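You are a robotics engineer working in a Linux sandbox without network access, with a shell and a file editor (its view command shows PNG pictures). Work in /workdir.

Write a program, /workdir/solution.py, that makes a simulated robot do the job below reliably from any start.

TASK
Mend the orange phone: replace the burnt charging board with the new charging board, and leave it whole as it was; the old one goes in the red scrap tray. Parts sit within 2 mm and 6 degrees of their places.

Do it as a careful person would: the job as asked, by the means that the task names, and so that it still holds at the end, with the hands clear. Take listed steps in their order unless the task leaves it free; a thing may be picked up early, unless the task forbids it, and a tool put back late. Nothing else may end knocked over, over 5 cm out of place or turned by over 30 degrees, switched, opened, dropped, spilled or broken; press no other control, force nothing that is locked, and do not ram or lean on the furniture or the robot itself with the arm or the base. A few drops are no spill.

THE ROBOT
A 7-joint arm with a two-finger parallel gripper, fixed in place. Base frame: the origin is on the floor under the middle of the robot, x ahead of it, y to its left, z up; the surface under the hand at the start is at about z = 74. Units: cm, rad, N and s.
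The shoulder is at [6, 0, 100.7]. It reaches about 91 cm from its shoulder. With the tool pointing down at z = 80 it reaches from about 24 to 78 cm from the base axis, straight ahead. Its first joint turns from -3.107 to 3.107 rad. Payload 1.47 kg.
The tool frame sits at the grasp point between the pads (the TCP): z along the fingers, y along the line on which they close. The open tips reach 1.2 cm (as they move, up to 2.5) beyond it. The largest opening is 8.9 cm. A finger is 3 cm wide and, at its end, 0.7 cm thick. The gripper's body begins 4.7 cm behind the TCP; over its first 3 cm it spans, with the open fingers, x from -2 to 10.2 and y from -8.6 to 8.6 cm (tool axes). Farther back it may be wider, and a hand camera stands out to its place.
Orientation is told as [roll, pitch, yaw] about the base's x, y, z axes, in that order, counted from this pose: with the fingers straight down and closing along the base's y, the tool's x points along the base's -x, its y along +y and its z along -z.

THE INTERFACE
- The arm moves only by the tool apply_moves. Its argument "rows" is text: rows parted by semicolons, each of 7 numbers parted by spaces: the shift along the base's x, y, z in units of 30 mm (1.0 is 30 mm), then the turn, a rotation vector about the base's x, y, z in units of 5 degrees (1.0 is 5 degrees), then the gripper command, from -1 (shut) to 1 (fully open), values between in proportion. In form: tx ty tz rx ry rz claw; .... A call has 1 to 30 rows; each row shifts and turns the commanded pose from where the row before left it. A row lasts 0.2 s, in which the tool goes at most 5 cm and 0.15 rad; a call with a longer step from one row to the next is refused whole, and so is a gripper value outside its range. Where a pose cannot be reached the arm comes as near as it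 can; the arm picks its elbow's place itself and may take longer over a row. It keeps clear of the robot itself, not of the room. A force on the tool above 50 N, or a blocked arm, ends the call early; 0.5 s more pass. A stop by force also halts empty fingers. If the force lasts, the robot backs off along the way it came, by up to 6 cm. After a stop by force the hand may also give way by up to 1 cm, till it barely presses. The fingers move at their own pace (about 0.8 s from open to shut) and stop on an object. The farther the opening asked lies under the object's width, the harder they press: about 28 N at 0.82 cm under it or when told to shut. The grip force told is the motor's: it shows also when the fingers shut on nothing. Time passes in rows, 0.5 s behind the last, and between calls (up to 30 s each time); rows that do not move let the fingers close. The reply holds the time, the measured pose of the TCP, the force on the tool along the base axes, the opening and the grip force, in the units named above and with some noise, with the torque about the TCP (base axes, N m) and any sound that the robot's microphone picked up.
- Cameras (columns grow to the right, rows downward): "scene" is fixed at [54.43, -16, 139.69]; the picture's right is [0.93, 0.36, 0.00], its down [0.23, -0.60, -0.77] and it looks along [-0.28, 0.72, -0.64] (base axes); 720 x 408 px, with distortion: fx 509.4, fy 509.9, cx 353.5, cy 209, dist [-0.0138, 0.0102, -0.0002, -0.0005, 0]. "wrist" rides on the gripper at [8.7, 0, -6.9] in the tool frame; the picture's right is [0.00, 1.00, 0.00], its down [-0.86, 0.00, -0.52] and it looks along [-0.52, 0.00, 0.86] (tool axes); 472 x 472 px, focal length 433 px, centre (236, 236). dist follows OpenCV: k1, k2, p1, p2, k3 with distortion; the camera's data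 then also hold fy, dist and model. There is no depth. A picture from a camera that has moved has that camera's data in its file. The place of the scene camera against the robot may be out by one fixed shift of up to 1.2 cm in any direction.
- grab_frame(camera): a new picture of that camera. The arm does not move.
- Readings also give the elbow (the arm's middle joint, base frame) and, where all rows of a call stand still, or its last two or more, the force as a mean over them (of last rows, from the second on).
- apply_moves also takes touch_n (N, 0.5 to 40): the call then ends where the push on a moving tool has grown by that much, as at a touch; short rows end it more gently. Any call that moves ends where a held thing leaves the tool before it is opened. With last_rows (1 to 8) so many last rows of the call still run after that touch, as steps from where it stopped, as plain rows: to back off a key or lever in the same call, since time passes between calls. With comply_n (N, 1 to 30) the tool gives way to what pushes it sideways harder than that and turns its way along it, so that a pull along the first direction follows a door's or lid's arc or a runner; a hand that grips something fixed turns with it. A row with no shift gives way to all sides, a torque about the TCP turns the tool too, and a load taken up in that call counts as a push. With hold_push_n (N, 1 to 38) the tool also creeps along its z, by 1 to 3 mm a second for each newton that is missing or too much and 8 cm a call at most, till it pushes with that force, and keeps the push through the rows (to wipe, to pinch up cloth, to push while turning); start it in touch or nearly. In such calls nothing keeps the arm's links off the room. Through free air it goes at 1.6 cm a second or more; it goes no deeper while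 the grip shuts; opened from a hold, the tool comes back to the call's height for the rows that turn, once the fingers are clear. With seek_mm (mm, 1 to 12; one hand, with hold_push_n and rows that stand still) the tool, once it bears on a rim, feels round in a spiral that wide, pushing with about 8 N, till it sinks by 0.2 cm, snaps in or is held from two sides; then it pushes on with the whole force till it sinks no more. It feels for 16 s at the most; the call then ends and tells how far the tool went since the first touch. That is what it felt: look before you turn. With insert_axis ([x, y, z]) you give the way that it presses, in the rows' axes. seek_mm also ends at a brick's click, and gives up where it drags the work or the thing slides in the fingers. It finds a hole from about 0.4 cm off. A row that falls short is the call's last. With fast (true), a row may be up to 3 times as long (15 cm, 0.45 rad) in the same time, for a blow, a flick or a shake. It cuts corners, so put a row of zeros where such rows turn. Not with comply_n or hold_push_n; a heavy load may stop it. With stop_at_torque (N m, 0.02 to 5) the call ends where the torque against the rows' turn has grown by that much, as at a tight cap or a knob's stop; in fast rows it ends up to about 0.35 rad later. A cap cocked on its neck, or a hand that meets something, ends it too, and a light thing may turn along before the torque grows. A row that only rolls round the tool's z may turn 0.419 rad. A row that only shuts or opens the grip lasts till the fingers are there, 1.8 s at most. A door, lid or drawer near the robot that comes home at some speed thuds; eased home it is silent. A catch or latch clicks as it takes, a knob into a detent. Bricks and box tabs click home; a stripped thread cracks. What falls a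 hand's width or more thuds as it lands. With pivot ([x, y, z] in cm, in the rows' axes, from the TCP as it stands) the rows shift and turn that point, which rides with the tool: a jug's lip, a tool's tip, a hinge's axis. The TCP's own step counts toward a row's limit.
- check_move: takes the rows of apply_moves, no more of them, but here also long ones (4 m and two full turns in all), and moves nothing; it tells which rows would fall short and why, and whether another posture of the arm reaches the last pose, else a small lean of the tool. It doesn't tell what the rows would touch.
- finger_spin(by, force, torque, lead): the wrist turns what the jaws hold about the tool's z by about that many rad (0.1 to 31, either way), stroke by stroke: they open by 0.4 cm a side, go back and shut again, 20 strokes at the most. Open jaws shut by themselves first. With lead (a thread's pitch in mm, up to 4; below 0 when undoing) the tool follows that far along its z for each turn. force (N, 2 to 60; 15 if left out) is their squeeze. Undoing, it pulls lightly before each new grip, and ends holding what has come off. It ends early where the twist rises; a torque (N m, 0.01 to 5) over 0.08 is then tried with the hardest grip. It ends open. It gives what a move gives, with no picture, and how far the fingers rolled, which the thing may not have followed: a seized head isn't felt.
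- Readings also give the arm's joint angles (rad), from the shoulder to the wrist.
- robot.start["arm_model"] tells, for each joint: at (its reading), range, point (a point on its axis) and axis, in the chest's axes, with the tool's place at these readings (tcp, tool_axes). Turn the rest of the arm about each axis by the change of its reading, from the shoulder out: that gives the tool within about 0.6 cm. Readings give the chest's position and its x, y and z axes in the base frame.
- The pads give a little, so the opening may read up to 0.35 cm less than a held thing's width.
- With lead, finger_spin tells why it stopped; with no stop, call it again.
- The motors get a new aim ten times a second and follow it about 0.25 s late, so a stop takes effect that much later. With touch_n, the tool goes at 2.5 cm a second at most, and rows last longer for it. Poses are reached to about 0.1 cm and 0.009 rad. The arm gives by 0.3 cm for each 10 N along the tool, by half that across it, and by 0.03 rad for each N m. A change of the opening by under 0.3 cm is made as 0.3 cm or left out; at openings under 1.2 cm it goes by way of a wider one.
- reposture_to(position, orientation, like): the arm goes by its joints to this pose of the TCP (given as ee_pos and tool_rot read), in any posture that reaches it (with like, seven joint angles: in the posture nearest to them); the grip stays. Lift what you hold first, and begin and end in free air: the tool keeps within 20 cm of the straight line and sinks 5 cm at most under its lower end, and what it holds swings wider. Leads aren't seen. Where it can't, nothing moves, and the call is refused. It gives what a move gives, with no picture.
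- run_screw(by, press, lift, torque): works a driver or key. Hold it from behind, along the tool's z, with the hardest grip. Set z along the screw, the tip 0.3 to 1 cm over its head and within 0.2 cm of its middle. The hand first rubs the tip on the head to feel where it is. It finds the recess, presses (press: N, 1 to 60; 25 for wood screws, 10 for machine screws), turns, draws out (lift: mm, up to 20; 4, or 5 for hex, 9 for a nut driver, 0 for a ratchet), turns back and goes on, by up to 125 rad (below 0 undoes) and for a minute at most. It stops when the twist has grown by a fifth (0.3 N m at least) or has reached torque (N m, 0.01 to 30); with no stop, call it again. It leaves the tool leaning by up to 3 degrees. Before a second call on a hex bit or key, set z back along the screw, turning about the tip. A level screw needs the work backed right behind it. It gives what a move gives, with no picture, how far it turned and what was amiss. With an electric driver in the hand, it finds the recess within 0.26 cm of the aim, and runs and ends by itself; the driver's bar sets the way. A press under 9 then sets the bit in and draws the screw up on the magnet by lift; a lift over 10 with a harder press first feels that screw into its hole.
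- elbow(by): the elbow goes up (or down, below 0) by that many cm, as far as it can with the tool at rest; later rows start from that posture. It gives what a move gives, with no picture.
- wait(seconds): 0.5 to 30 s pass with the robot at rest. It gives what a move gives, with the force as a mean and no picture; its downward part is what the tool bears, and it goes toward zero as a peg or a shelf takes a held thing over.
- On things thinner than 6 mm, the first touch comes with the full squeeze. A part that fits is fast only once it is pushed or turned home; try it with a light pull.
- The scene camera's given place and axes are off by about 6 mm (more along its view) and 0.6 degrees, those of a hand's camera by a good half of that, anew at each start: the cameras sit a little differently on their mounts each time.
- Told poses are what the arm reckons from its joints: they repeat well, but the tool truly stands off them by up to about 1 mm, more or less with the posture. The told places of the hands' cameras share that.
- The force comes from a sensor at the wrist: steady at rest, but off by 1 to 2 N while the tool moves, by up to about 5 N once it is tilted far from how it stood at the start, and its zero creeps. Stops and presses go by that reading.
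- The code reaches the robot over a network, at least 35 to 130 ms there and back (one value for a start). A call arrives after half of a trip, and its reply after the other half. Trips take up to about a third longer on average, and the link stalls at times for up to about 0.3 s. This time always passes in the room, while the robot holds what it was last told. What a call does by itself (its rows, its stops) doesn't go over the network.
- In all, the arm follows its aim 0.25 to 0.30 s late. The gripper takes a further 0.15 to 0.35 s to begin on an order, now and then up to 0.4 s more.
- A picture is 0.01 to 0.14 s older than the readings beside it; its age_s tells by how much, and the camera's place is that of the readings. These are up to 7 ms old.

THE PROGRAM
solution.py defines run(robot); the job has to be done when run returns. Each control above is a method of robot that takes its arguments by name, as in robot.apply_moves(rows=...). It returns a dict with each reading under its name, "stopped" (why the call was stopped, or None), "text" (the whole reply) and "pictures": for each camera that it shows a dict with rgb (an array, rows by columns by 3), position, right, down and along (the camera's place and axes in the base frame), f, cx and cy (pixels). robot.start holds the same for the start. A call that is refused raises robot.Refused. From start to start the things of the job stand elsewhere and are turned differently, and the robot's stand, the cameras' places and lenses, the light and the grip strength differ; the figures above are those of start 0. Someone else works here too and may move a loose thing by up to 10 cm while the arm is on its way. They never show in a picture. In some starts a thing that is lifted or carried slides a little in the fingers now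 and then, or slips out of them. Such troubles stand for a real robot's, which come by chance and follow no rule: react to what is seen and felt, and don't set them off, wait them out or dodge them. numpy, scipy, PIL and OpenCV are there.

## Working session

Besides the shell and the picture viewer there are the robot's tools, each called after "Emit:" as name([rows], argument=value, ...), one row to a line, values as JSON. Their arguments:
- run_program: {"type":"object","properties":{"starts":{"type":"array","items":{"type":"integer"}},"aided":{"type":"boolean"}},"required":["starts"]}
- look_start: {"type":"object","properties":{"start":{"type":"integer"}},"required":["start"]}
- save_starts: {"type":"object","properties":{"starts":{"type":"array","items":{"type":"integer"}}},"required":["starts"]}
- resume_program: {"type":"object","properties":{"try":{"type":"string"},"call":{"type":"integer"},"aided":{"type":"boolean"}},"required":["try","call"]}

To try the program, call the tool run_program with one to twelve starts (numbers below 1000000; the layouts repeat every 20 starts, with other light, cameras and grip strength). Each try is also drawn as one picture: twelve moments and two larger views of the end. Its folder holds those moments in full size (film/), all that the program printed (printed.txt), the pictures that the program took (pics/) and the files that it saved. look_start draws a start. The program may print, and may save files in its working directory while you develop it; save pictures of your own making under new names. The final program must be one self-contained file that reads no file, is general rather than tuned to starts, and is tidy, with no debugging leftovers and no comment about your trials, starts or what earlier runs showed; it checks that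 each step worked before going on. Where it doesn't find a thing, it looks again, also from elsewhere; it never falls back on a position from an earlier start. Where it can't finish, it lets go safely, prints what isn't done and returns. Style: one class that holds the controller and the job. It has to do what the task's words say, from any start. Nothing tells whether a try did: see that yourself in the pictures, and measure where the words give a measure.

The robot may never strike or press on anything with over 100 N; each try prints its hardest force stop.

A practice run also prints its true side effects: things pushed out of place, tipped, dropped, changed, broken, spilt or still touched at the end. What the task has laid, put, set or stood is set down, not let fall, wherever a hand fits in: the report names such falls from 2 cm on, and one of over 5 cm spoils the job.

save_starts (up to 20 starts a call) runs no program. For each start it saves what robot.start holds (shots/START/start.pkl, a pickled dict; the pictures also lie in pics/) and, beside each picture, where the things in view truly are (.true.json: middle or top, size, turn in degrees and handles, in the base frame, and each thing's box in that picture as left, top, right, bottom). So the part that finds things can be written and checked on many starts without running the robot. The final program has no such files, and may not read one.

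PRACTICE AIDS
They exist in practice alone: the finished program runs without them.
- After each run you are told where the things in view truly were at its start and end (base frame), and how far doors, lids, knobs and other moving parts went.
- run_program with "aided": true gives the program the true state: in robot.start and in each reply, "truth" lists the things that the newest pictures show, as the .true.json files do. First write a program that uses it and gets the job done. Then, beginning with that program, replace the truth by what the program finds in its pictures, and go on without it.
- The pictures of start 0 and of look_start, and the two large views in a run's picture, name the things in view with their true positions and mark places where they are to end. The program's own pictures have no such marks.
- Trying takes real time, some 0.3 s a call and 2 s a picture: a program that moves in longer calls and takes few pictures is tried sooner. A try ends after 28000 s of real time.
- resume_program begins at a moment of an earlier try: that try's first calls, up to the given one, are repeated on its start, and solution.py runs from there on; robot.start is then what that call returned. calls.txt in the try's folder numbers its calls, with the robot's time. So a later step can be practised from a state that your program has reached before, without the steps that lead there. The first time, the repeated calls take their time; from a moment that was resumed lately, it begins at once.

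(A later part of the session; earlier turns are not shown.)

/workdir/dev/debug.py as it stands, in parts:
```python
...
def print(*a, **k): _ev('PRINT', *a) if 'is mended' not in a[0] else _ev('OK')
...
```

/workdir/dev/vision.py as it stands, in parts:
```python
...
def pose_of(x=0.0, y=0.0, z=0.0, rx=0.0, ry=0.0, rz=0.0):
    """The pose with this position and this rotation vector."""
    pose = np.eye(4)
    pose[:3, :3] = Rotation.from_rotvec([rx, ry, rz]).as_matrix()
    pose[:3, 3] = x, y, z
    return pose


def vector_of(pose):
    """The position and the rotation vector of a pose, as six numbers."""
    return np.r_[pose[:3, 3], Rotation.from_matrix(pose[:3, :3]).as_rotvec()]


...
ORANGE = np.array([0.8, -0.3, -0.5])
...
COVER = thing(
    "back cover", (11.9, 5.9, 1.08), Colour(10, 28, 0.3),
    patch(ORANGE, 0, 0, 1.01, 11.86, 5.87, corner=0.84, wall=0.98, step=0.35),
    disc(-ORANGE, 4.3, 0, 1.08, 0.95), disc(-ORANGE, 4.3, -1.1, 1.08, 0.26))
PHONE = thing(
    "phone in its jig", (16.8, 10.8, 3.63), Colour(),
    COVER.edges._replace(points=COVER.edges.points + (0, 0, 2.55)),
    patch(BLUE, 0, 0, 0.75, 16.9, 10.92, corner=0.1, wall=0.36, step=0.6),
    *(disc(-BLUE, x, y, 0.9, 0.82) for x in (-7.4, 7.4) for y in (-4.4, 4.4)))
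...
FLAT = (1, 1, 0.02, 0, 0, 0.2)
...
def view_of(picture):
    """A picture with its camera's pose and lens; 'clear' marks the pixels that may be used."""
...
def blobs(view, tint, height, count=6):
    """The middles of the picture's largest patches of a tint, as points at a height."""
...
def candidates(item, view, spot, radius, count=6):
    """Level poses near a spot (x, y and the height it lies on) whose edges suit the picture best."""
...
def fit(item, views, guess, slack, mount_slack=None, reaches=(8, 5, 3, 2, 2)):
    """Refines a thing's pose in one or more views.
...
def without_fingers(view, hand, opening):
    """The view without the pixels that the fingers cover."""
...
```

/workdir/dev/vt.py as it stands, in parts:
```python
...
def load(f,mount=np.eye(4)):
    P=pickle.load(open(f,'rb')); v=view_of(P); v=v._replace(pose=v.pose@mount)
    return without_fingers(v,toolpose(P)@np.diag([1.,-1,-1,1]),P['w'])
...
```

```bash
cd /workdir && sed -n 1,330p dev/job.py
```

```text
# ---------------------------------------------------------------- the job

# Heights over the table.
TRAY_FLOOR = 0.4
REST_TOP = 1.1
PIN_TOP = 3.3
OPEN_PHONE_TOP = 3.45
EMPTY_HEIGHT = 5.5

# Where a part sits in the jig's frame, how much wider than the part the fingers come down,
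# and the height of the fingertips over its underside in the grip.
Handling = namedtuple("Handling", "seat margin bite")
HANDLING = {
    COVER.name: Handling(pose_of(0, 0, 2.55), 1.6, 0.15),
    FRAME.name: Handling(pose_of(0, 0, 2.55), 1.4, 0.13),
    SPEAKER.name: Handling(pose_of(-4.6, 0, 2.97), 1.0, -0.08),
    BURNT.name: Handling(pose_of(-4.6, 0, 2.65), 0.8, -0.06),
    BOARD.name: Handling(pose_of(-4.6, 0, 2.65), 0.8, -0.06),
}

# Where the search for the tray and for the new board begins, in the jig's frame.
FIRST_LOOKS = {TRAY.name: pose_of(2, 24), BOARD.name: pose_of(-4, -13, REST_TOP)}
# Further places to look from (x, y, yaw), counted from where a search begins.
LOOKOUTS = ((0, 0, 0), (0, 0, 1.3), (0, 0, -1.3), (-10, 0, 0), (0, 13, 0), (0, -13, 0), (-10, 13, 0), (-10, -13, 0),
            (-4, 26, 0), (-4, -26, 0), (-4, 39, 0), (-4, -39, 0))
PIN_SEARCH = ((0, 0), (-0.1, 0), (0.1, 0), (0, 0.1), (0, -0.1), (-0.2, 0), (0.2, 0))

WIDE = 8.9
SQUEEZE = 0.9
PRESS_LIMIT = 40

# A way to grip a part: the hand's pose, the width between the pads, the hand's turn against
# the part, and whether the part can go into the phone in this grip.
Grasp = namedtuple("Grasp", "pose width turn square")


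class Trouble(Exception):
    """A step can't be finished."""


class Lost(Trouble):
    """A thing is nowhere to be seen."""


class Slipped(Exception):
    """The part is no longer in the fingers."""


class PhoneMender:
    """Moves the arm and does the job. The hand's frame is at the TCP, x towards its camera and z up."""

    def __init__(self, robot):
        self.robot = robot
        self.reading = robot.start
        self.aim = self.hand()
        self.opening = WIDE
        self.mount = np.eye(4)
        self.table = 74.0
        self.jig = None
        self.places = {}
        self.held = None
        self.grip = None
        self.snapped = False

    # ------------------------------------------------------------ arm

    def hand(self):
        pose = pose_of(*self.reading["ee_pos"])
        pose[:3, :3] = Rotation.from_euler("xyz", self.reading["tool_rot"]).as_matrix() * (-1, -1, 1)
        return pose

    def wrist_angle(self, goal):
        """The last joint's angle at a pose, not yet brought into one turn."""
        swing = wrap(np.arctan2(goal[1, 3], goal[0, 3]) - np.arctan2(self.aim[1, 3], self.aim[0, 3]))
        return self.reading["joint angles"][6] + swing - wrap(yaw_of(goal) - yaw_of(self.aim))

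    def awkwardness(self, pose):
        """Zero where the wrist can take a pose and the hand stays clear of the leaflet behind the jig."""
        outline = place(np.linalg.inv(self.jig) @ pose, [(10.2, 0, 5), (0, 8.6, 5), (0, -8.6, 5)])
        near_leaflet = (outline[:, 0] - 8.5 - 0.5 * outline[:, 2]).max()
        return 100 * max(0, abs(wrap(self.wrist_angle(pose))) - 2.85) + max(0, near_leaflet)

    def facing(self, pose):
        """The pose, or the same turned half round if that is less awkward."""
        return min((pose, pose @ pose_of(rz=np.pi)), key=self.awkwardness)

    def path_to(self, goal, step):
        """Poses along the straight way to a goal; the hand turns the way round that the wrist allows."""
        start = self.aim
        wrist = self.wrist_angle(goal)
        turn = wrap(yaw_of(goal) - yaw_of(start)) + wrist - wrap(wrist)
        lean = offset(level(start), start)[3:], offset(level(goal), goal)[3:]
        shift = goal[:3, 3] - start[:3, 3]
        swing = abs(turn) + np.linalg.norm(lean[1] - lean[0])
        count = int(np.ceil(max(np.linalg.norm(shift) / step, swing / 0.13, 1)))
        return [pose_of(*(start[:3, 3] + share * shift), rz=yaw_of(start) + share * turn)
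                @ pose_of(0, 0, 0, *(lean[0] + share * (lean[1] - lean[0])))
                for share in np.arange(1, count + 1) / count]

    def follow(self, path, **options):
        """Runs through poses, a row for each. Tells whether the move was stopped."""
        for first in range(0, len(path), 30):
            poses = [self.aim] + path[first:first + 30]
            rows = []
            for before, after in zip(poses, poses[1:]):
                turn = Rotation.from_matrix(after[:3, :3] @ before[:3, :3].T).as_rotvec(degrees=True)
                row = (*(after[:3, 3] - before[:3, 3]) / 3, *turn / 5, 2 * self.opening / WIDE - 1)
                rows.append(" ".join(f"{value:.5f}" for value in row))
            self.reading = self.robot.apply_moves(rows=";".join(rows), **options)
            self.aim = self.nearest_on(poses) if self.reading["stopped"] else poses[-1]
            self.snapped |= "snap" in str(self.reading.get("heard"))
            if self.held and self.reading["grip_width"] < self.opening + SQUEEZE / 2:
                raise Slipped
            if self.reading["stopped"]:
                return True
        return False

    def nearest_on(self, poses):
        """The pose on a path at which the hand has stopped."""
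        hand = self.hand()
        steps = [before @ pose_of(*share * offset(before, after))
                 for before, after in zip(poses, poses[1:]) for share in np.linspace(0, 1, 11)]
        return min(steps, key=lambda pose: np.linalg.norm(offset(pose, hand) * (1, 1, 1, 10, 10, 10)))

    def move(self, goal, step=3.0, **options):
        return self.follow(self.path_to(goal, step), **options)

    def set_fingers(self, opening):
        self.opening = opening
        self.follow([self.aim])

    def lowest(self, pose):
        """The height of the lowest corner of the fingers, or of what they hold, with the hand at a pose."""
        side = self.opening / 2 + 1
        corners = box(pose, (-1.5, 1.5), (-side, side), [-tip_reach(self.opening + SQUEEZE if self.held else 2)])
        if self.held:
            corners = np.r_[corners, underside(self.held, pose @ self.grip)]
        return corners[:, 2].min()

    def overhead(self, pose):
        """The pose, raised where need be to pass over the phone and all that lies about it."""
        height = OPEN_PHONE_TOP + self.held.height if self.held else EMPTY_HEIGHT
        return raised(pose, max(0, self.table + height - self.lowest(pose)))

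    def travel(self, goal):
        """Goes to a pose, or to the place overhead if the pose is down among the things."""
        for corner in (self.overhead(self.aim), self.overhead(goal)):
            if np.abs(offset(self.aim, corner)).max() > 0.01 and self.move(corner, 2.0 if self.held else 3.0):
                raise Trouble("the arm was stopped on its way: " + self.reading["stopped"])

    def descend(self, goal, touch=3.0):
        """Goes down to a pose, slowly at the end. Tells whether it touched something on the way."""
        if self.aim[2, 3] - goal[2, 3] > 1.3 and self.move(raised(goal, 0.9), 0.3, touch_n=touch + 1):
            return True
        return self.move(goal, 0.1, touch_n=touch)

    def settle(self, goal, sideways, height=0.1):
        """Comes down on a pose close by, again and again, till the joints' play leaves the hand right on it."""
        if np.abs(offset(self.aim, goal)).max() > 0.001:
            self.move(goal)
        limits = np.array([sideways, sideways, height, 0.009, 0.009, 0.009])
        for _ in range(12):
            miss = offset(self.hand(), goal)
            if (np.abs(miss) <= limits).all() or self.reading["contact_force"][2] > 2:
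                break
            gain = np.where(np.abs(miss) > (0.15, 0.15, 0.15, 0.012, 0.012, 0.012), 0.8, 0.4)
            better = self.aim @ pose_of(*gain * miss)
            self.follow([raised(better, 0.3), better])
        self.aim = goal

    def feel_top(self, part, pose):
        """Lowers the fingertips onto a part, and tells how much higher it is than it would be at a pose."""
        self.opening = min(part.width - 0.7, 3.9)
        goal = raised(pose, part.height + tip_reach(self.opening))
        self.travel(goal)
        if not (self.move(raised(goal, 0.7), 0.3, touch_n=3) or self.move(raised(goal, -1), 0.1, touch_n=2)):
            raise Trouble(f"the {part.name} can't be felt where it was seen")
        return self.reading["ee_pos"][2] - goal[2, 3]

    def press(self):
        """Pushes down step by step, giving way sideways, till clips snap or the push is of no use."""
        height = self.reading["ee_pos"][2]
        for _ in range(20):
            force = np.array(self.reading["contact_force"])
            if self.snapped or force[2] > PRESS_LIMIT or self.reading["ee_pos"][2] < height - 0.4:
                break
            self.move(pose_of(*(0.04 * force[:2]), -0.15) @ self.aim)
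        self.move(self.hand())

    # ------------------------------------------------------------ eyes

    def look(self):
        view = view_of(self.robot.grab_frame(camera="wrist")["pictures"]["wrist"])
        return without_fingers(view._replace(pose=view.pose @ self.mount), self.hand(), self.reading["grip_width"])

    def look_from(self, pose):
        self.travel(self.aim)
        self.opening = WIDE
        self.travel(pose)
        return self.look()

    def spot_phone(self, view):
        """The jig's pose if the picture shows the orange phone in it, else None."""
        fits = []
        for spot in blobs(view, ORANGE, self.table + PHONE.height):
            if np.hypot(*spot[:2]) < 85:
                for cover in search(COVER, view, [spot - (0, 0, COVER.height)], 4, FLAT)[:1]:
                    fits.append(fit(PHONE, [view], level(cover.pose, self.table), (0.5, 0.5, 0.5, 0, 0, 0.05)))
        best = best_of(fits)
        return level(best.pose, self.table) if best.quality >= GOOD else None

    def phone_views(self, home):
        """Pictures that may show the phone: the scene's, then both cameras' with the arm swung about."""
        yield view_of(self.robot.start["pictures"]["scene"])
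        for swing in (0, 0.3, 0.6, -0.3, -0.6, -0.9):
            yield self.look_from(pose_of(rz=swing) @ home)
            yield view_of(self.robot.grab_frame(camera="scene")["pictures"]["scene"])

    def survey(self):
        """Finds the jig, the table's height and the hand camera's error on its mount."""
        home = raised(self.aim, max(0, self.table + 31 - self.aim[2, 3]))
        self.travel(home)
        for view in self.phone_views(home):
            jig = self.spot_phone(view)
            if jig is None:
                continue
            self.travel(level(jig @ pose_of(-2), home[2, 3]))
            jig = self.spot_phone(self.look_from(jig @ pose_of(0, 0, 22)))
            if jig is not None and self.measure_jig(jig):
                return
            self.travel(level(self.aim, home[2, 3]))
        raise Trouble("the orange phone can't be found")

    def measure_jig(self, jig):
        views = [self.look_from(jig @ pose_of(x, y, z, rz=yaw))
                 for x, y, z, yaw in ((4, 0, 20, 0), (0, 5, 15, 1.3), (0, -5, 15, -1.3), (-3, 0, 12, 0))]
        self.table += self.feel_top(PHONE, jig)
        found, mount = fit(PHONE, views, level(jig, self.table), FLAT, MOUNT_SLACK, FAR_REACHES)
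        if found.quality < GOOD:
            return False
        self.jig, self.mount = level(found.pose, self.table), self.mount @ mount
        self.places = {part.name: self.seat(part) for part in (COVER, FRAME, SPEAKER, BURNT)}
        return True

    def seat(self, part):
        return self.jig @ HANDLING[part.name].seat

    def is_seated(self, part, lying):
        return (np.abs(offset(self.seat(part), lying)) < (0.3, 0.3, 0.5, 0.1, 0.3, 0.1)).all()

    def sightings(self, item):
        """Where a thing may be: where it was last, then whatever looks like it from further up."""
        if item.name in self.places:
            yield self.places[item.name]
        last = self.places.get(item.name, self.jig @ FIRST_LOOKS.get(item.name, np.eye(4)))
        centre = pose_of(*last[:2, 3], self.table, rz=yaw_of(self.jig))
        heights, slack = ((0,), FLAT) if item is TRAY else ((0.2, 1.3, 2.7), LOOSE)
        for x, y, yaw in LOOKOUTS:
            over = self.facing(centre @ pose_of(x, y, 17, rz=yaw)) @ pose_of(2)
            if not 30 < np.hypot(*over[:2, 3]) < 74:
                continue
            view = self.look_from(over)
            spots = [np.r_[place(over, (-3, 0, 0))[:2], self.table + height] for height in heights]
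            fits = search(item, view, spots, 11, slack)
            if item.name in BACKS and best_of(fits).quality < 0.7:
                fits = search(BACKS[item.name], view, spots, 11, slack)[:1] + fits
            yield from (found.pose for found in fits[:3] if found.quality >= 0.4)

    def measure(self, item, guess):
        """The side that a thing shows and its pose, from close views of a guess; None if it isn't there."""
        over = self.facing(raised(level(guess), item.height + 7.5))
        turn = np.sign(wrap(self.wrist_angle(over)))
        views = [self.look_from(over @ pose_of(rz=turn))]
        for yaw in (0, 1.7 * turn):
            views.append(self.look_from(over @ pose_of(rz=yaw)))
            seen = recognise(item, views, guess)
            if seen:
                break
        else:
            return None
        side, pose = seen
        if item is not TRAY and np.ptp(underside(item, pose)[:, 2]) > 0.45:
            return side, pose
        floors = [self.table] + ([] if item is TRAY else [self.table + REST_TOP, self.seat(item)[2, 3]])
        floor = next((height for height in floors if abs(height - pose[2, 3]) < 0.3), None)
        return side, level(fit(side, views[1:2], level(pose, floor), FLAT, reaches=FAR_REACHES[3:]).pose, floor)

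    def locate(self, item):
        """Finds a thing. The loudspeaker, alike at both ends, is taken to point the way it last did."""
        for guess in self.sightings(item):
            seen = self.measure(item, guess)
            if seen:
                side, pose = seen
                if item is SPEAKER and pose[:3, 0] @ self.places[item.name][:3, 0] < 0:
                    pose = pose @ pose_of(rz=np.pi)
                self.places[item.name] = pose
                return side, pose
        raise Lost(f"the {item.name} can't be found")

    def free_spot(self, part, yaw, near):
        """The bare piece of table nearest to a pose with room for a part and the fingers, turned against the jig."""
        cell, half = 0.25, 16
        room = np.array([part.width + HANDLING[part.name].margin + 3, max(part.length, 3) + 2])
        for side in (10, -10):
            plane = self.jig @ pose_of(-6, side, rz=yaw)
            taken = clutter(self.look_from(self.jig @ pose_of(0, side, 27)), plane, half, cell)
            rows, columns = np.nonzero(cv2.dilate(taken, np.ones((room / cell).astype(int)), borderValue=1) == 0)
            spots = place(plane, np.c_[columns * cell - half, rows * cell - half, np.zeros(len(rows))])
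            depth = place(np.linalg.inv(self.jig), spots)[:, 0]
            spots = spots[(depth <= -1) & (depth >= -16)]
            if len(spots):
                return pose_of(*spots[np.argmin(np.linalg.norm(spots - near[:3, 3], axis=1))], rz=yaw_of(plane))
        raise Trouble(f"there is no room to lay down the {part.name}")

    def check_grip(self):
        """Measures how the held part lies in the hand. Tells whether it is seen there, and about level."""
        view, expected = self.look(), self.hand() @ self.grip
        found = best_of(fit(self.held, [view], expected, (0.5, 0.1, 0.5, 0, 0.1, 0.03), reaches=reaches)
                        for reaches in (FAR_REACHES, FAR_REACHES[3:]))
        if found.quality >= GOOD:
            self.grip = np.linalg.inv(self.hand()) @ found.pose
        return found.quality >= GOOD and tilt_of(self.grip) < 0.12

    # ------------------------------------------------------------ handling

    def grasps(self, part, lying, deeper):
        """The ways to grip a part as it lies, the best first. The hand leans only as far as it has to."""
        bite = HANDLING[part.name].bite - deeper
```

```bash
cd /workdir && sed -n 330,700p dev/job.py
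```

```text
        bite = HANDLING[part.name].bite - deeper
        if part.name in BACKS and not self.is_seated(part, lying):
            bite -= 0.12
        ranked = []
        for turn, length, width in ((0, part.length, part.width), (np.pi / 2, part.width, part.length)):
            for shift in np.array([0, -1, 1]) * (length / 4 + 0.6):
                base = lying @ pose_of(rz=turn) @ pose_of(shift)
                lean = np.arcsin(base[2, 1])
                base = pose_of(*base[:3, 3], rz=np.arctan2(-base[0, 1], base[1, 1])) @ pose_of(rx=lean)
                pose = self.facing(base @ pose_of(z=bite + tip_reach(width)))
                if width < WIDE - 2 and abs(lean) < 0.5 and self.awkwardness(pose) < 0.5:
                    miss = offset(lying, pose)
                    square = shift == 0 and np.linalg.norm(miss[3:]) < 0.06
                    grasp = Grasp(pose, width, wrap(yaw_of(pose) - yaw_of(lying)), square)
                    ranked.append((10 * abs(lean) + 0.3 * abs(shift) + 0.1 * turn, grasp))
        return [grasp for _, grasp in sorted(ranked, key=lambda pair: pair[0])]

    def straddle(self, part, lying, grasp):
        """Brings the open fingers down on both sides of a part. Tells whether they got low enough."""
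        self.opening = grasp.width + HANDLING[part.name].margin
        slope = np.abs(grasp.pose[:3, 2] @ lying[:3, :2]).max()
        hover = grasp.pose @ pose_of(z=part.height + 0.4 + 1.5 * slope)
        self.travel(hover)
        if self.descend(hover):
            return False
        self.settle(hover, 0.1)
        goal = grasp.pose
        if self.descend(goal):
            tips = self.hand() @ pose_of(z=-tip_reach(self.opening))
            if offset(lying, tips)[2] > 0.55 * part.height + slope:
                return False
            goal = goal @ pose_of(z=offset(goal, tips)[2] + tip_reach(grasp.width) - 0.06)
        self.settle(goal, 0.08, 0.05)
        return True

    def lift(self, part, lying):
        """Draws the gripped part out of its seat, slowly, and up to the height at which it is carried."""
        self.held, self.grip, self.snapped = part, np.linalg.inv(self.hand()) @ lying, False
        self.move(self.overhead(self.aim @ pose_of(z=1)), 0.3)
        for _ in range(5):
            if self.reading["contact_force"][2] > -6:
                return
            self.move(raised(self.aim, 0.2))
        raise Trouble(f"the {part.name} doesn't come off")

    def withdraw(self, opening):
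        self.set_fingers(opening)
        self.move(self.overhead(self.aim @ pose_of(z=1)), 1.0)

    def let_go(self):
        """Notes where the held part is, opens the fingers and takes them away."""
        part, self.held = self.held, None
        self.places[part.name] = self.hand() @ self.grip
        self.withdraw(self.opening + SQUEEZE + HANDLING[part.name].margin)

    def set_down(self, *spots):
        """Lays the held part on the first of these spots that is free, with the hand turned as the spot is."""
        for spot in spots:
            goal = level(spot) @ pose_of(*-self.grip[:2, 3])
            goal = raised(goal, spot[2, 3] - underside(self.held, goal @ self.grip)[:, 2].min())
            self.travel(goal)
            touched = self.descend(raised(goal, -0.5))
            if touched and (self.hand()[2, 3] < goal[2, 3] + 1.0 or spot is spots[-1]):
                return self.let_go()
        raise Trouble(f"nothing bears the {self.held.name}")

    def line_up(self, pose):
        """Brings the held part exactly to a pose just above its seat. Tells whether the grip allows that."""
        self.travel(pose @ np.linalg.inv(self.grip))
        if not self.check_grip():
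            return False
        goal = pose @ np.linalg.inv(self.grip)
        self.travel(goal)
        if self.descend(goal):
            return False
        self.settle(goal, 0.03)
        return True

    def drag(self, part, lying, turn):
        """Draws a part a little way with a fingertip on top: downhill or off the jig, turned by an angle."""
        way = lying[:2, 2] if tilt_of(lying) > 0.2 else lying[:2, 3] - self.jig[:2, 3]
        way = place(pose_of(rz=turn), [*way / np.linalg.norm(way), 0])
        self.opening = 1.3
        top = pose_of(*place(lying, (0, 0, part.height)), rz=np.arctan2(way[1], way[0]) + np.pi / 2)
        goal = self.facing(raised(top, tip_reach(self.opening) - 0.3))
        self.travel(raised(goal, 2))
        if self.descend(goal):
            self.move(pose_of(*3 * way) @ self.aim, 0.12, hold_push_n=3, comply_n=8)
            self.aim = level(self.hand())
        self.withdraw(self.opening)

    def turn_over(self, part, spare):
        """Turns a small part that lies upside down: stands it on its long edge, then tips it over.

        It is taken by its ends with the corners of the fingers, the hand leaning far back.
        """
        self.set_down(spare)
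        lying = level(self.places[part.name], self.table)
        if abs(offset(lying, self.aim)[5]) > np.pi / 2:
            lying = lying @ pose_of(rz=np.pi)
        back, forward = (lying @ pose_of(0.25 - part.length / 2, ry=pitch) @ pose_of(1.5, 0, tip_reach(part.width))
                         for pitch in (-1.17, 0.42))
        self.travel(back)
        self.descend(back)
        self.set_fingers(part.width - SQUEEZE)
        self.lift(part, lying)
        self.travel(forward)
        self.descend(raised(forward, 1.0))
        self.held = None
        self.withdraw(part.width + 1)
        self.opening = 2.0
        behind = lying @ pose_of(-3.3, 0, 1.0 + tip_reach(self.opening))
        self.travel(behind)
        self.descend(behind)
        self.move(behind @ pose_of(2.4), 0.15, touch_n=5)
        self.places[part.name] = lying @ pose_of(0.5)

    def bring(self, part, has_arrived, deliver):
        """Looks at a part and takes it on towards its place, again and again till it is there.

        Where a grasp fails, the next is tried, and where none is left the part is dragged clear;
        in its seat a part is only gripped square, higher or deeper. One that can't be gripped
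        square is laid on the table first.
        """
        tried_at = np.full(3, np.inf)
        for _ in range(30):
            side, lying = self.locate(part)
            overturned = side is not part and part is not BURNT
            if not overturned and has_arrived(part, lying):
                return
            if np.linalg.norm(lying[:3, 3] - tried_at) > 0.6:
                tries, deeper = 0, 0.0
            elif not self.is_seated(part, lying):
                tries += 1
            tried_at = lying[:3, 3]
            grasps = self.grasps(part, lying, deeper)
            if tries >= len(grasps):
                self.drag(part, lying, (tries - len(grasps)) * np.pi / 2)
                continue
            grasp = grasps[tries]
            if overturned and grasp.square:
                spare = self.free_spot(part, np.pi / 2, self.jig @ pose_of(-15))
            elif grasp.square and self.is_on_table(part, lying):
                spare = lying
            else:
                spare = self.free_spot(part, -grasp.turn / 2, self.seat(part)) @ pose_of(rz=grasp.turn)
            if not self.straddle(part, lying, grasp):
                self.withdraw(self.opening)
                continue
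            self.set_fingers(grasp.width - SQUEEZE)
            excess = self.reading["grip_width"] - grasp.width
            if abs(excess) > 0.2:
                deeper -= 0.08 * np.sign(excess)
                self.withdraw(grasp.width + HANDLING[part.name].margin)
                continue
            tried_at = np.full(3, np.inf)
            try:
                self.lift(side, lying)
                if not grasp.square:
                    self.set_down(spare)
                elif overturned:
                    self.turn_over(part, spare)
                else:
                    deliver(part, spare)
            except Slipped:
                self.let_go()
        raise Trouble(f"the {part.name} doesn't get to its place")

    # ------------------------------------------------------------ steps

    def is_on_table(self, part, lying):
        return underside(part, lying)[:, 2].max() < self.table + 0.2

    def lay_aside(self, part, spare):
        self.set_down(spare)

    def is_in_tray(self, part, lying):
        x, y, z = np.abs(offset(self.locate(TRAY)[1], lying)[:3])
        return x < TRAY.length / 2 - 0.5 and y < TRAY.width / 2 - 0.5 and z < TRAY.height - 0.6

    def lay_in_tray(self, part, spare):
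        self.set_down(self.facing(level(self.places[TRAY.name], self.table + TRAY_FLOOR)), spare)

    def gap_under(self, part, lying):
        """How far a part stands above its seat, by touch; infinite where it is seen to lie elsewhere."""
        return self.feel_top(part, self.seat(part)) if self.is_seated(part, lying) else np.inf

    def is_on_pins(self, part, lying):
        return self.gap_under(part, lying) < 0.17

    def put_on_pins(self, part, spare):
        seat = self.seat(part)
        hover = self.table + PIN_TOP + 0.3 - seat[2, 3]
        for x, y in PIN_SEARCH:
            if not self.line_up(seat @ pose_of(x, y, hover)):
                break
            self.descend(raised(self.aim, -hover - 0.15), touch=2)
            if (self.hand() @ self.grip)[2, 3] < self.table + PIN_TOP - 0.17:
                return self.let_go()
        self.set_down(spare)

    def is_clipped(self, part, lying):
        """Tells whether a part is home; one that only rests on its clips is pressed with the fingertips first."""
        gap = self.gap_under(part, lying)
        if 0.09 < gap < 0.5 and not self.snapped:
            self.press()
            gap = self.gap_under(part, lying)
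        return gap <= (0.2 if self.snapped else 0.09)

    def clip_on(self, part, spare):
        seat = self.seat(part)
        if self.line_up(raised(seat, 1.3)):
            self.descend(raised(self.aim, -1.5), touch=5)
            if (self.hand() @ self.grip)[2, 3] < seat[2, 3] + 0.4:
                self.press()
                return self.let_go()
        self.set_down(spare)

    def stand_clear(self):
        """Sets down whatever is still held, right where the hand is, and lifts the hand away."""
        if self.held:
            with suppress(Slipped):
                self.descend(raised(self.aim, self.table - 0.5 - self.lowest(self.aim)))
            self.let_go()
        self.move(raised(self.aim, max(1, self.table + 18 - self.aim[2, 3])))

    def mend(self):
        steps = [
            ("take off the back cover", COVER, self.is_on_table, self.lay_aside),
            ("take out the inner frame", FRAME, self.is_on_table, self.lay_aside),
            ("take out the loudspeaker", SPEAKER, self.is_on_table, self.lay_aside),
            ("put the burnt board in the scrap tray", BURNT, self.is_in_tray, self.lay_in_tray),
            ("fit the new board", BOARD, self.is_on_pins, self.put_on_pins),
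            ("refit the loudspeaker", SPEAKER, self.is_on_pins, self.put_on_pins),
            ("refit the inner frame", FRAME, self.is_clipped, self.clip_on),
            ("refit the back cover", COVER, self.is_clipped, self.clip_on),
        ]
        undone = [name for name, *_ in steps]
        try:
            self.survey()
            for name, part, has_arrived, deliver in steps:
                try:
                    self.bring(part, has_arrived, deliver)
                    undone.remove(name)
                except Lost as trouble:
                    if part is not BURNT or self.is_seated(part, self.places[part.name]):
                        raise
                    print(f"Going on with the phone, though {trouble}.")
        except (Trouble, self.robot.Refused) as trouble:
            print(f"Stopped: {trouble}.")
        self.stand_clear()
        print(f"Not done: {', '.join(undone)}." if undone else "The phone is mended; the burnt board is in the tray.")


def run(robot):
    PhoneMender(robot).mend()
```

```bash
cd /workdir && cat dev/debug.py dev/build.sh dev/resume.py dev/show.py; ls dev runs | head -150
```

```text
# ======== practice harness
import pickle, sys, traceback, builtins
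_log = open('log.txt', 'w')
_events = []
def _p(*a): builtins.print(*a, file=_log, flush=True)
def _ev(*a): _p('EVENT', *a); _events.append(' '.join(map(str, a)))
def print(*a, **k): _ev('PRINT', *a) if 'is mended' not in a[0] else _ev('OK')
_fit = fit
def _s(p):
    v = vector_of(p); return f"[{v[0]:.2f} {v[1]:.2f} {v[2]:.2f}] yaw {np.degrees(yaw_of(p)):.1f} tilt {np.degrees(np.arccos(np.clip(p[2,2],-1,1))):.1f}"
def _who(k=2):
    f = sys._getframe(k); names = []
    while f and len(names) < 5:
        if f.f_code.co_name not in ('look', 'look_from', 'follow', 'move', '<listcomp>', '<genexpr>', 'persist', 'run', 'apply_moves', 'action', 'mend', '<lambda>', 'call', 'bring'): names.append(f.f_code.co_name)
        if f.f_code.co_name == 'mend': break
        f = f.f_back
    return '<'.join(names)
def fit(item, views, guess, slack, *a, **k):
    r = _fit(item, views, guess, slack, *a, **k)
    w = _who()
    if not w.startswith(('search', 'spot_phone')):
        F = r if isinstance(r, Fit) else r[0]
        _p(f"   fit {w} {item.name}{' (back)' if any(item is b for b in BACKS.values()) else ''}: {_s(F.pose)} q {F.quality:.2f}", '' if F is r else vector_of(r[1]).round(4))
    return r
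class _Robot:
    def __init__(s, r): s.r = r; s.start = r.start; s.Refused = r.Refused; s.n = 0; s.job = None; s.prev = {}; s.inhand = None; s.last = r.start; s.open_from = None; s.truth = []
    def watch(s, o):
        j = s.job
        for t in o.get('truth') or []:
            if 'centre' not in t: continue
            key = (t['centre'], t['yaw'], t.get('tilt'))
            old = s.prev.get(t['name'])
            if old != key:
                _p('        TRUE', t['name'], *key, t.get('foot_top_z'))
                held = j.held.name if j.held else 'nothing'
                if old and np.linalg.norm(np.subtract(old[0], key[0])) > 0.45 and held not in t['name'] and t['name'] not in s.touched and 'battery' not in t['name']:
                    _ev(s.n, 'MOVED', t['name'], old, '->', key)
                s.touched.discard(t['name'])
            s.prev[t['name']] = key
            if j.held and j.held.name in t['name']:
                rel = offset(j.hand(), pose_of(*t['centre'], rz=np.radians(t['yaw'])))
                rel = np.r_[rel[:3], t.get('tilt') or 0]
                if s.inhand is not None and (np.abs(rel - s.inhand) > (0.22, 0.25, 0.22, 3)).any(): _ev(s.n, 'SLID', t['name'], s.inhand.round(2), rel.round(2))
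                s.inhand = rel
    touched = set()
    def __getattr__(s, name):
        def call(**k):
            s.n += 1; j = s.job
            if j.held: s.touched.add(('orange ' if 'cover' in j.held.name else '') + j.held.name)
            else: s.inhand = None
            if s.open_from:
                rows = k['rows'].split(';'); i, claw = s.open_from; s.open_from = None
                k['rows'] = ';'.join(r if n < i else ' '.join(r.split()[:6] + [str(claw)]) for n, r in enumerate(rows))
            o = getattr(s.r, name)(**k)
            if name == 'grab_frame':
                P = dict(o['pictures'][k['camera']])
                P.update(truth=o.get('truth'), ee_pos=j.reading['ee_pos'], tool_rot=j.reading['tool_rot'], w=j.reading['grip_width'], who=_who(), mount=j.mount, jig=j.jig,
                         held=j.held.name if j.held else None, grip=j.grip, places=dict(j.places), camera=k['camera'], table=j.table)
                pickle.dump(P, open(f'p{s.n:03d}.pkl', 'wb'))
                _p(f"{s.n} PIC {_who()}")
                s.watch(o); s.truth = o.get('truth') or []
            else:
                w = _who(); s.last = o
                if o['stopped'] or o.get('heard') or not w.startswith('settle'):
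                    _p(f"{s.n} t{o['clock']:.0f} {w} {o['ee_pos']} tip {o['ee_pos'][2] - tip_reach(o['grip_width']):.2f} F {o['contact_force']} w {o['grip_width']} ff {o['finger_force']} q7 {o['joint angles'][6]:.1f}",
                          o.get('heard') or '', ('TOUCH' if 'changed by as much' in o['stopped'] else o['stopped']) if o['stopped'] else '')
                if o['stopped'] and 'changed by as much' not in o['stopped']: _ev(s.n, 'STOP', w, j.held and j.held.name, o['ee_pos'], o['stopped'][:40])
                if o.get('heard') and not any(x in str(o['heard']) for x in ('pop', 'snap')): _ev(s.n, 'HEARD', o['heard'])
            return o
        return call
_search, _has_colour = search, has_colour
def search(item, *a, **k):
    R = _search(item, *a, **k)
    if not _who().startswith('spot_phone'):
        for F in R[:3]: _p(f"   search {item.name}: {_s(F.pose)} q {F.quality:.2f}")
    return R
def has_colour(item, *a):
    q = _has_colour(item, *a)
    if not q and _who().startswith('recognise') and False: _ev('WRONG COLOUR', item.name)
    return q
class _Job(PhoneMender):
    drops = 0
    def survey(self):
        if not _STATE: return super().survey()
        self.mount, self.jig, self.table = np.array(_STATE['mount']), np.array(_STATE['jig']), _STATE['table']
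        self.places = {k: np.array(v) for k, v in _STATE['places'].items()}
        self.aim = level(self.aim)
    def bring(self, *a):
        self.step = getattr(self, 'step', -1) + 1
        part, arrived, deliver = a; todo = [1] if self.step in _FLIP else []
        def flip(part, spare):
            if not todo: return deliver(part, spare)
            todo.pop(); self.turn_over(part, self.jig @ pose_of(-15.5, -5 * (part is BOARD), rz=np.pi / 2))
        if not _STATE or _STATE['first'] <= self.step <= _STATE['last']: super().bring(part, arrived, flip)
    def follow(self, path, **o):
        if self.held and self.drops < _MAXDROPS and sys._getframe(2).f_code.co_name == 'travel' and 'turn_over' not in _who() and np.linalg.norm(path[-1][:2, 3] - self.aim[:2, 3]) > 3 \
                and any(p in self.held.name for p in _DROPPARTS) and _rng.random() < _PDROP:
            self.drops += 1
            path = self.path_to(path[-1], 1.2); k = int(_rng.integers(len(path)))
            if k > 24: super().follow(path[:k - 20]); path = path[k - 20:]; k = 20
            path = ([self.aim] + path + [path[-1]] * 3)[:k + 3]
            self.robot.open_from = (k, 2 * (self.opening + 2.2) / WIDE - 1)
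            super().follow(path)
            _ev(self.robot.n, 'INJECT', self.held.name, offset(self.jig, self.aim)[:2].round(1))
            self.set_fingers(self.opening)
            _ev('not dropped?')
        return super().follow(path, **o)
    def lift(self, part, lying):
        self.lifts = getattr(self, 'lifts', '') + part.name[0].upper() if part.name[0] != 'b' else getattr(self, 'lifts', '') + part.name[:2]
        return super().lift(part, lying)
    def straddle(self, part, lying, grasp):
        ok = super().straddle(part, lying, grasp); self.tries = getattr(self, 'tries', 0) + 1
        if not ok or not grasp.square: _ev(self.robot.n, 'GRASP', part.name, 'turn %.0f' % np.degrees(grasp.turn), 'shift %.1f' % offset(grasp.pose, lying)[0], 'lean %.0f' % np.degrees(tilt_of(grasp.pose)), 'ok' if ok else 'BLOCKED')
        return ok
    def feel_top(self, part, pose):
        g = super().feel_top(part, pose); _p('   FELT', part.name, round(g, 2)); self.felt = getattr(self, 'felt', []) + [round(float(g), 2)]; return g
    def locate(self, item):
        if item.name in self.places and self.places[item.name][2, 3] < self.table + 0.3 and _rng.random() < _PMOVE:
            a = _rng.uniform(0, 6.28); r = _rng.uniform(1, 10)
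            self.places[item.name] = pose_of(r * np.cos(a), r * np.sin(a)) @ self.places[item.name]; _ev('FAKEMOVE', item.name, round(r, 1))
        side, pose = super().locate(item)
        if side is not item: _ev(self.robot.n, 'BACK', item.name, offset(self.jig, pose)[:3].round(1))
        for t in self.robot.truth:
            if item.name in t['name'] and 'centre' in t:
                c = place(pose, (0, 0, item.height / 2)); err = c - t['centre']; dy = np.degrees(wrap(2 * (yaw_of(pose) - np.radians(t['yaw'] + 90))) / 2)
                _p(f"   LOCATED {item.name} rel {offset(self.jig, pose)[:3].round(2)} {_s(pose)} err {err.round(2)} dyaw {dy:.1f} true tilt {t.get('tilt')}")
                if np.abs(err).max() > 0.35: _ev(self.robot.n, 'MISLOCATED', item.name, err.round(2))
                if (t.get('tilt') or 0) > 3: _ev(self.robot.n, 'TILTED', item.name, t['tilt'], offset(self.jig, pose)[:3].round(1))
        return side, pose
    def drag(self, part, lying, turn):
        _ev(self.robot.n, 'DRAG', part.name, round(turn, 1)); return super().drag(part, lying, turn)
    def turn_over(self, part, spare):
        _ev(self.robot.n, 'TURN', part.name, offset(self.jig, spare)[:2].round(1)); return super().turn_over(part, spare)
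def run(robot):
    global _rng
    _rng = np.random.default_rng(sum(int(np.asarray(p['rgb']).sum()) for k, p in robot.start['pictures'].items() if k == 'scene') + _SEED)
    r = _Robot(robot); r.job = _Job(r); r.watch(robot.start)
    try: r.job.mend()
    except Exception as e: traceback.print_exc(file=_log); _ev('EXC', repr(e))
    _log.flush()
    builtins.print(' | '.join(e[:150].replace(' charging board', '').replace('stopped in row', 'row').replace(': the held thing left', ' SLIP') for e in _events[:40]))
    builtins.print('END', getattr(r.job, 'lifts', ''), 'tries', getattr(r.job, 'tries', 0), 'felt', getattr(r.job, 'felt', []))
_STATE = None
_FLIP = ()
#!/bin/sh
# build.sh [dbg [pdrop maxdrops parts pmove seed]]
cd /workdir
if [ "$1" = dbg ]; then cat dev/vision.py dev/job.py dev/debug.py > solution.py
echo "_PDROP, _MAXDROPS, _DROPPARTS, _PMOVE, _SEED = ${2:-0}, ${3:-0}, '${4:-e,o}'.split(','), ${5:-0}, ${6:-0}" >> solution.py
else cat dev/vision.py dev/job.py > solution.py; fi
python3 -c "import ast;ast.parse(open('solution.py').read())" && wc -l solution.py
"""resume.py run call first last: append the job's state at a picture call"""
import sys,pickle
P=pickle.load(open(f'runs/{sys.argv[1]}/p{int(sys.argv[2]):03d}.pkl','rb'))
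S=dict(mount=P['mount'].tolist(),jig=P['jig'].tolist(),table=float(P['table']),places={k:v.tolist() for k,v in P['places'].items()},first=int(sys.argv[3]),last=int(sys.argv[4]))
open('solution.py','a').write(f'_STATE = {S!r}\n')
"""show.py scale cols run/pNNN ... : montage of the program's pictures"""
import sys,pickle,cv2,numpy as np
sc=float(sys.argv[1]); cols=int(sys.argv[2]); ims=[]
for a in sys.argv[3:]:
    r,ns=a.split(':')
    for n in ns.split(','):
        im=np.asarray(pickle.load(open(f'runs/{r}/p{int(n):03d}.pkl','rb'))['rgb'])[...,::-1].copy()
        im=cv2.resize(im,(int(472*sc),int(472*sc)),interpolation=cv2.INTER_CUBIC); cv2.putText(im,f'{r}:{n}',(4,14),0,0.5,(0,255,255),1); ims.append(im)
while len(ims)%cols: ims.append(ims[0]*0)
cv2.imwrite('pics/a.png',np.vstack([np.hstack(ims[i:i+cols]) for i in range(0,len(ims),cols)]))
dev:
base.py
build.sh
bundle.py
c7.npy
cal7.py
conf.py
debug.py
dr.py
ds.py
e1.py
e10.py
e11.py
e12.py
e2.py
e20.py
e21.py
e3.py
e4.py
e5.py
e6.py
e7.py
e8.py
e9.py
fs.py
geo.py
hue.py
job.py
job_v1.py
job_v2.py
m7.npy
mk.py
mont.py
ov.py
pairs.pkl
rect.py
rect1.py
rect2.py
resume.py
show.py
vision.py
vision_v1.py
vision_v2.py
vt.py
vt2.py
vt3.py

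runs:
002_start7
003_start7
004_start7
005_start7
006_start7
007_start7
008_start7
009_start7
010_start7
011_start7
012_start7
013_start7
014_start7
015_start0
015_start1
015_start7
016_start0
017_start1
018_start0
018_start1
018_start2
018_start3
018_start4
018_start5
019_start10
019_start11
019_start12
019_start13
019_start14
019_start6
019_start8
019_start9
020_start14
020_start6
021_start14
021_start15
021_start16
022_start14
022_start15
022_start16
022_start17
022_start18
022_start19
023_start20
023_start21
023_start22
023_start23
023_start24
023_start25
024_start23
025_start23
026_start23
027_start27
027_start28
027_start32
027_start39
028_start20
028_start21
028_start23
028_start24
028_start26
028_start29
028_start30
028_start31
```

```bash
cd /workdir && head -40 runs/028_start30/log.txt; cat dev/e20.py; cat > dev/e22.py <<'EOF'
import sys,pickle,glob,numpy as np
src=open('/workdir/dev/vision.py').read()+open('/workdir/dev/job.py').read()
exec(src)
def hand_of(P):
    pose=pose_of(*P['ee_pos']); pose[:3,:3]=Rotation.from_euler('xyz',P['tool_rot']).as_matrix()*(-1,-1,1); return pose
P=pickle.load(open('runs/028_start30/p004.pkl','rb'))
v=without_fingers(view_of(P),hand_of(P),P['w'])
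for spot in blobs(v,ORANGE,74+PHONE.height):
    print(spot.round(1))
    for g in candidates(COVER,v,spot-(0,0,COVER.height),4):
        f=fit(COVER,[v],g,FLAT); print('   ',vector_of(g).round(2),vector_of(f.pose).round(2),round(f.quality,2))
EOF
python3 dev/e22.py
```

```text
        TRUE new charging board [35.4, 25.6, 75.3] 30.0 0 [75.1, 75.4]
        TRUE orange back cover [33.9, 39.6, 77.1] -45.0 0 [76.6, 77.6]
        TRUE red scrap tray [18.0, 61.9, 75.2] -42.0 0 [74.0, 76.5]
        TRUE ribbed parts rest [38.4, 20.4, 74.5] -60.0 0 [74.0, 75.1]
        TRUE phone leaflet [49.8, 57.1, 87.3] -44.0 0 [74.0, 100.5]
1 t1 travel<survey<survey [21.14, 37.82, 105.06] tip 103.85 F [-0.1, 0.0, -0.2] w 8.88 ff 0.0 q7 -2.0  
2 t6 travel<survey<survey [33.46, 38.79, 105.04] tip 103.83 F [0.2, -0.2, 0.0] w 8.88 ff 0.1 q7 0.2  
3 t8 travel<survey<survey [34.94, 40.23, 95.98] tip 94.77 F [0.1, 0.2, 0.2] w 8.88 ff 0.1 q7 0.2  
4 PIC survey<survey
        TRUE inner frame [33.9, 39.6, 77.0] -45.0 0 [76.6, 77.5]
5 t14 travel<measure_jig<survey<survey [31.42, 36.75, 94.0] tip 92.79 F [0.1, 0.1, 0.0] w 8.88 ff 0.0 q7 -3.0  
6 PIC measure_jig<survey<survey
7 t20 travel<measure_jig<survey<survey [36.19, 36.14, 90.09] tip 88.88 F [0.2, 0.0, 0.3] w 8.88 ff 0.1 q7 0.8  
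8 t23 travel<measure_jig<survey<survey [37.6, 35.94, 88.93] tip 87.72 F [0.2, -0.2, 0.0] w 8.88 ff 0.2 q7 1.9  
9 PIC measure_jig<survey<survey
10 t29 travel<measure_jig<survey<survey [30.69, 42.85, 88.9] tip 87.69 F [0.2, 0.0, 0.1] w 8.88 ff 0.0 q7 -1.5  
11 PIC measure_jig<survey<survey
12 t32 travel<measure_jig<survey<survey [36.37, 41.47, 85.95] tip 84.74 F [-0.2, -0.2, 0.0] w 8.88 ff 0.1 q7 -2.9  
13 PIC measure_jig<survey<survey
14 t34 travel<feel_top<feel_top<measure_jig<survey [34.26, 39.36, 81.95] tip 79.54 F [-0.1, 0.0, 0.2] w 3.88 ff 0.0 q7 -2.8  
15 t35 feel_top<feel_top<measure_jig<survey<survey [34.27, 39.37, 80.72] tip 78.31 F [0.1, -0.3, 0.1] w 3.88 ff 0.0 q7 -2.8  
16 t38 feel_top<feel_top<measure_jig<survey<survey [34.28, 39.38, 80.05] tip 77.64 F [-0.1, -0.4, 0.3] w 3.88 ff 0.0 q7 -2.8  TOUCH
   FELT phone in its jig 0.01
   fit measure_jig<survey<survey phone in its jig: [33.96 39.59 74.01] yaw -135.0 tilt 0.0 q 0.83 [-0.167  -0.1883  0.4331 -0.0041 -0.002  -0.0038]
17 t39 travel<measure<locate<locate [34.3, 39.34, 82.02] tip 79.61 F [0.6, 0.2, -0.2] w 3.88 ff 0.1 q7 -2.8  
18 t41 travel<measure<locate<locate [34.06, 39.43, 85.17] tip 83.95 F [0.3, 0.0, -0.3] w 8.85 ff 0.2 q7 -1.9  
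19 PIC measure<locate<locate
20 t43 travel<measure<locate<locate [34.0, 39.45, 85.18] tip 83.96 F [0.0, -0.3, 0.0] w 8.85 ff 0.1 q7 -2.9  
21 PIC measure<locate<locate
   fit best_of<recognise<measure<locate<locate back cover: [33.94 39.56 76.57] yaw -135.1 tilt 0.3 q 0.76 
   fit best_of<recognise<measure<locate<locate back cover: [33.95 39.56 76.57] yaw 44.9 tilt 0.4 q 0.96 
   fit measure<locate<locate back cover: [33.96 39.57 76.56] yaw 44.9 tilt 0.0 q 0.89 
   LOCATED back cover rel [0.02 0.01 2.55] [33.96 39.57 76.56] yaw 44.9 tilt 0.0 err [ 0.06 -0.03  0.  ] dyaw -0.1 true tilt 0
22 t45 travel<free_spot [41.05, 32.39, 100.96] tip 99.74 F [-0.1, 0.2, -0.1] w 8.85 ff 0.1 q7 -3.0  
23 PIC free_spot
24 t51 travel<straddle<straddle [34.09, 39.36, 82.02] tip 80.30 F [0.2, -0.2, 0.0] w 7.45 ff 0.1 q7 0.4  
25 t52 descend<straddle<straddle [34.07, 39.38, 81.22] tip 79.50 F [0.4, -0.1, -0.1] w 7.45 ff 0.0 q7 0.4  
26 t55 descend<straddle<straddle [34.11, 39.41, 80.29] tip 78.57 F [0.1, -0.2, 0.0] w 7.45 ff 0.1 q7 0.4  
28 t57 descend<straddle<straddle [33.96, 39.5, 79.68] tip 77.96 F [0.0, -0.1, 0.2] w 7.45 ff 0.0 q7 0.4  
29 t59 descend<straddle<straddle [34.0, 39.52, 78.79] tip 77.07 F [0.1, -0.2, 0.4] w 7.45 ff 0.0 q7 0.5  
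from ds import *
import importlib.util, subprocess
subprocess.run('cat dev/vision.py dev/job.py > /tmp/sol.py',shell=True); sys.path.insert(0,'/tmp'); import sol, json
class R: pass
for k in range(20):
    S=pickle.load(open(f'shots/{k}/start.pkl','rb')); r=R(); r.start=S
    j=sol.PhoneMender(r); t=time.time(); P=j.spot_phone(sol.view_of(S['pictures']['scene']))
    T=json.load(open(glob.glob(f'shots/{k}/**/*scene*.true.json',recursive=True)[0]))
    T=T if isinstance(T,list) else T.get('things',T)
    c=[t for t in T if 'cover' in t['name']]
    print(k,None if P is None else (P[:2,3].round(1),round(np.degrees(yaw_of(P)))),[(x['centre'][:2],x['yaw']+90) for x in c],'%.1fs'%(time.time()-t))
[35.1 40.3 77.6]
    [34.12 39.34 76.55  0.    0.    0.79] [34.13 39.38 76.55  0.    0.    0.79] 0.48
    [34.12 39.34 76.55 -0.   -0.   -2.36] [34.05 39.4  76.55 -0.   -0.   -2.35] 0.53
    [37.03 41.99 76.55 -0.   -0.   -2.36] [36.91 42.07 76.55 -0.   -0.   -2.39] 0.16
    [37.03 41.72 76.55  0.    0.    0.61] [37.07 41.63 76.55  0.    0.    0.65] 0.14
    [40.47 45.16 76.55 -0.   -0.   -2.44] [40.55 45.16 76.55 -0.   -0.   -2.47] 0.35
    [31.21 36.7  76.55  0.    0.    0.79] [31.44 36.79 76.55  0.    0.    0.79] 0.17
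[39.9 45.2 77.6]
    [34.19 39.48 76.55  0.    0.    0.79] [34.13 39.39 76.55  0.    0.    0.79] 0.47
    [34.19 39.48 76.55 -0.   -0.   -2.36] [34.06 39.39 76.55 -0.   -0.   -2.35] 0.48
    [37.1  42.13 76.55 -0.   -0.   -2.36] [36.98 42.15 76.55 -0.   -0.   -2.39] 0.15
    [37.36 42.65 76.55  0.    0.    0.79] [37.49 42.69 76.55  0.    0.    0.75] 0.23
    [40.54 45.3  76.55 -0.   -0.   -2.44] [40.55 45.16 76.55 -0.   -0.   -2.47] 0.35
    [36.04 38.42 76.55  0.    0.    1.31] [35.62 38.46 76.55  0.    0.    1.2 ] 0.21
[39.6 44.9 77.6]
    [34.16 39.42 76.55  0.    0.    0.79] [34.13 39.38 76.55  0.    0.    0.79] 0.48
    [34.16 39.42 76.55 -0.   -0.   -2.36] [34.05 39.4  76.55 -0.   -0.   -2.35] 0.54
    [37.07 42.06 76.55 -0.   -0.   -2.36] [36.92 42.11 76.55 -0.   -0.   -2.39] 0.15
    [37.34 42.59 76.55  0.    0.    0.79] [37.47 42.71 76.55  0.    0.    0.76] 0.25
    [40.51 45.23 76.55 -0.   -0.   -2.44] [40.55 45.17 76.55 -0.   -0.   -2.47] 0.35
    [36.01 38.36 76.55  0.    0.    1.31] [35.62 38.46 76.55  0.    0.    1.2 ] 0.21
[37.3 27.6 77.6]
    [38.43 32.18 76.55 -0.   -0.   -2.36] [38.25 32.06 76.55 -0.   -0.   -2.36] 0.3
    [33.93 27.94 76.55  0.    0.    0.61] [34.01 28.18 76.55  0.    0.    0.57] 0.11
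    [38.43 31.91 76.55  0.    0.    0.79] [38.28 32.08 76.55  0.    0.    0.78] 0.27
    [41.34 30.85 76.55  0.    0.    2.09] [41.36 30.76 76.55  0.    0.    2.1 ] 0.22
    [41.07 30.85 76.55  0.    0.   -0.96] [41.28 30.89 76.55  0.    0.   -1.04] 0.27
    [32.87 20.54 76.55  0.    0.    2.09] [32.62 20.36 76.55  0.    0.    2.1 ] 0.31
```

```bash
cd /workdir && python3 dev/show.py 1.6 2 028_start30:4 028_start31:4 && grep -n "PIC survey" runs/028_start3*/log.txt
```

```text
runs/028_start30/log.txt:9:4 PIC survey<survey
runs/028_start31/log.txt:9:4 PIC survey<survey
```

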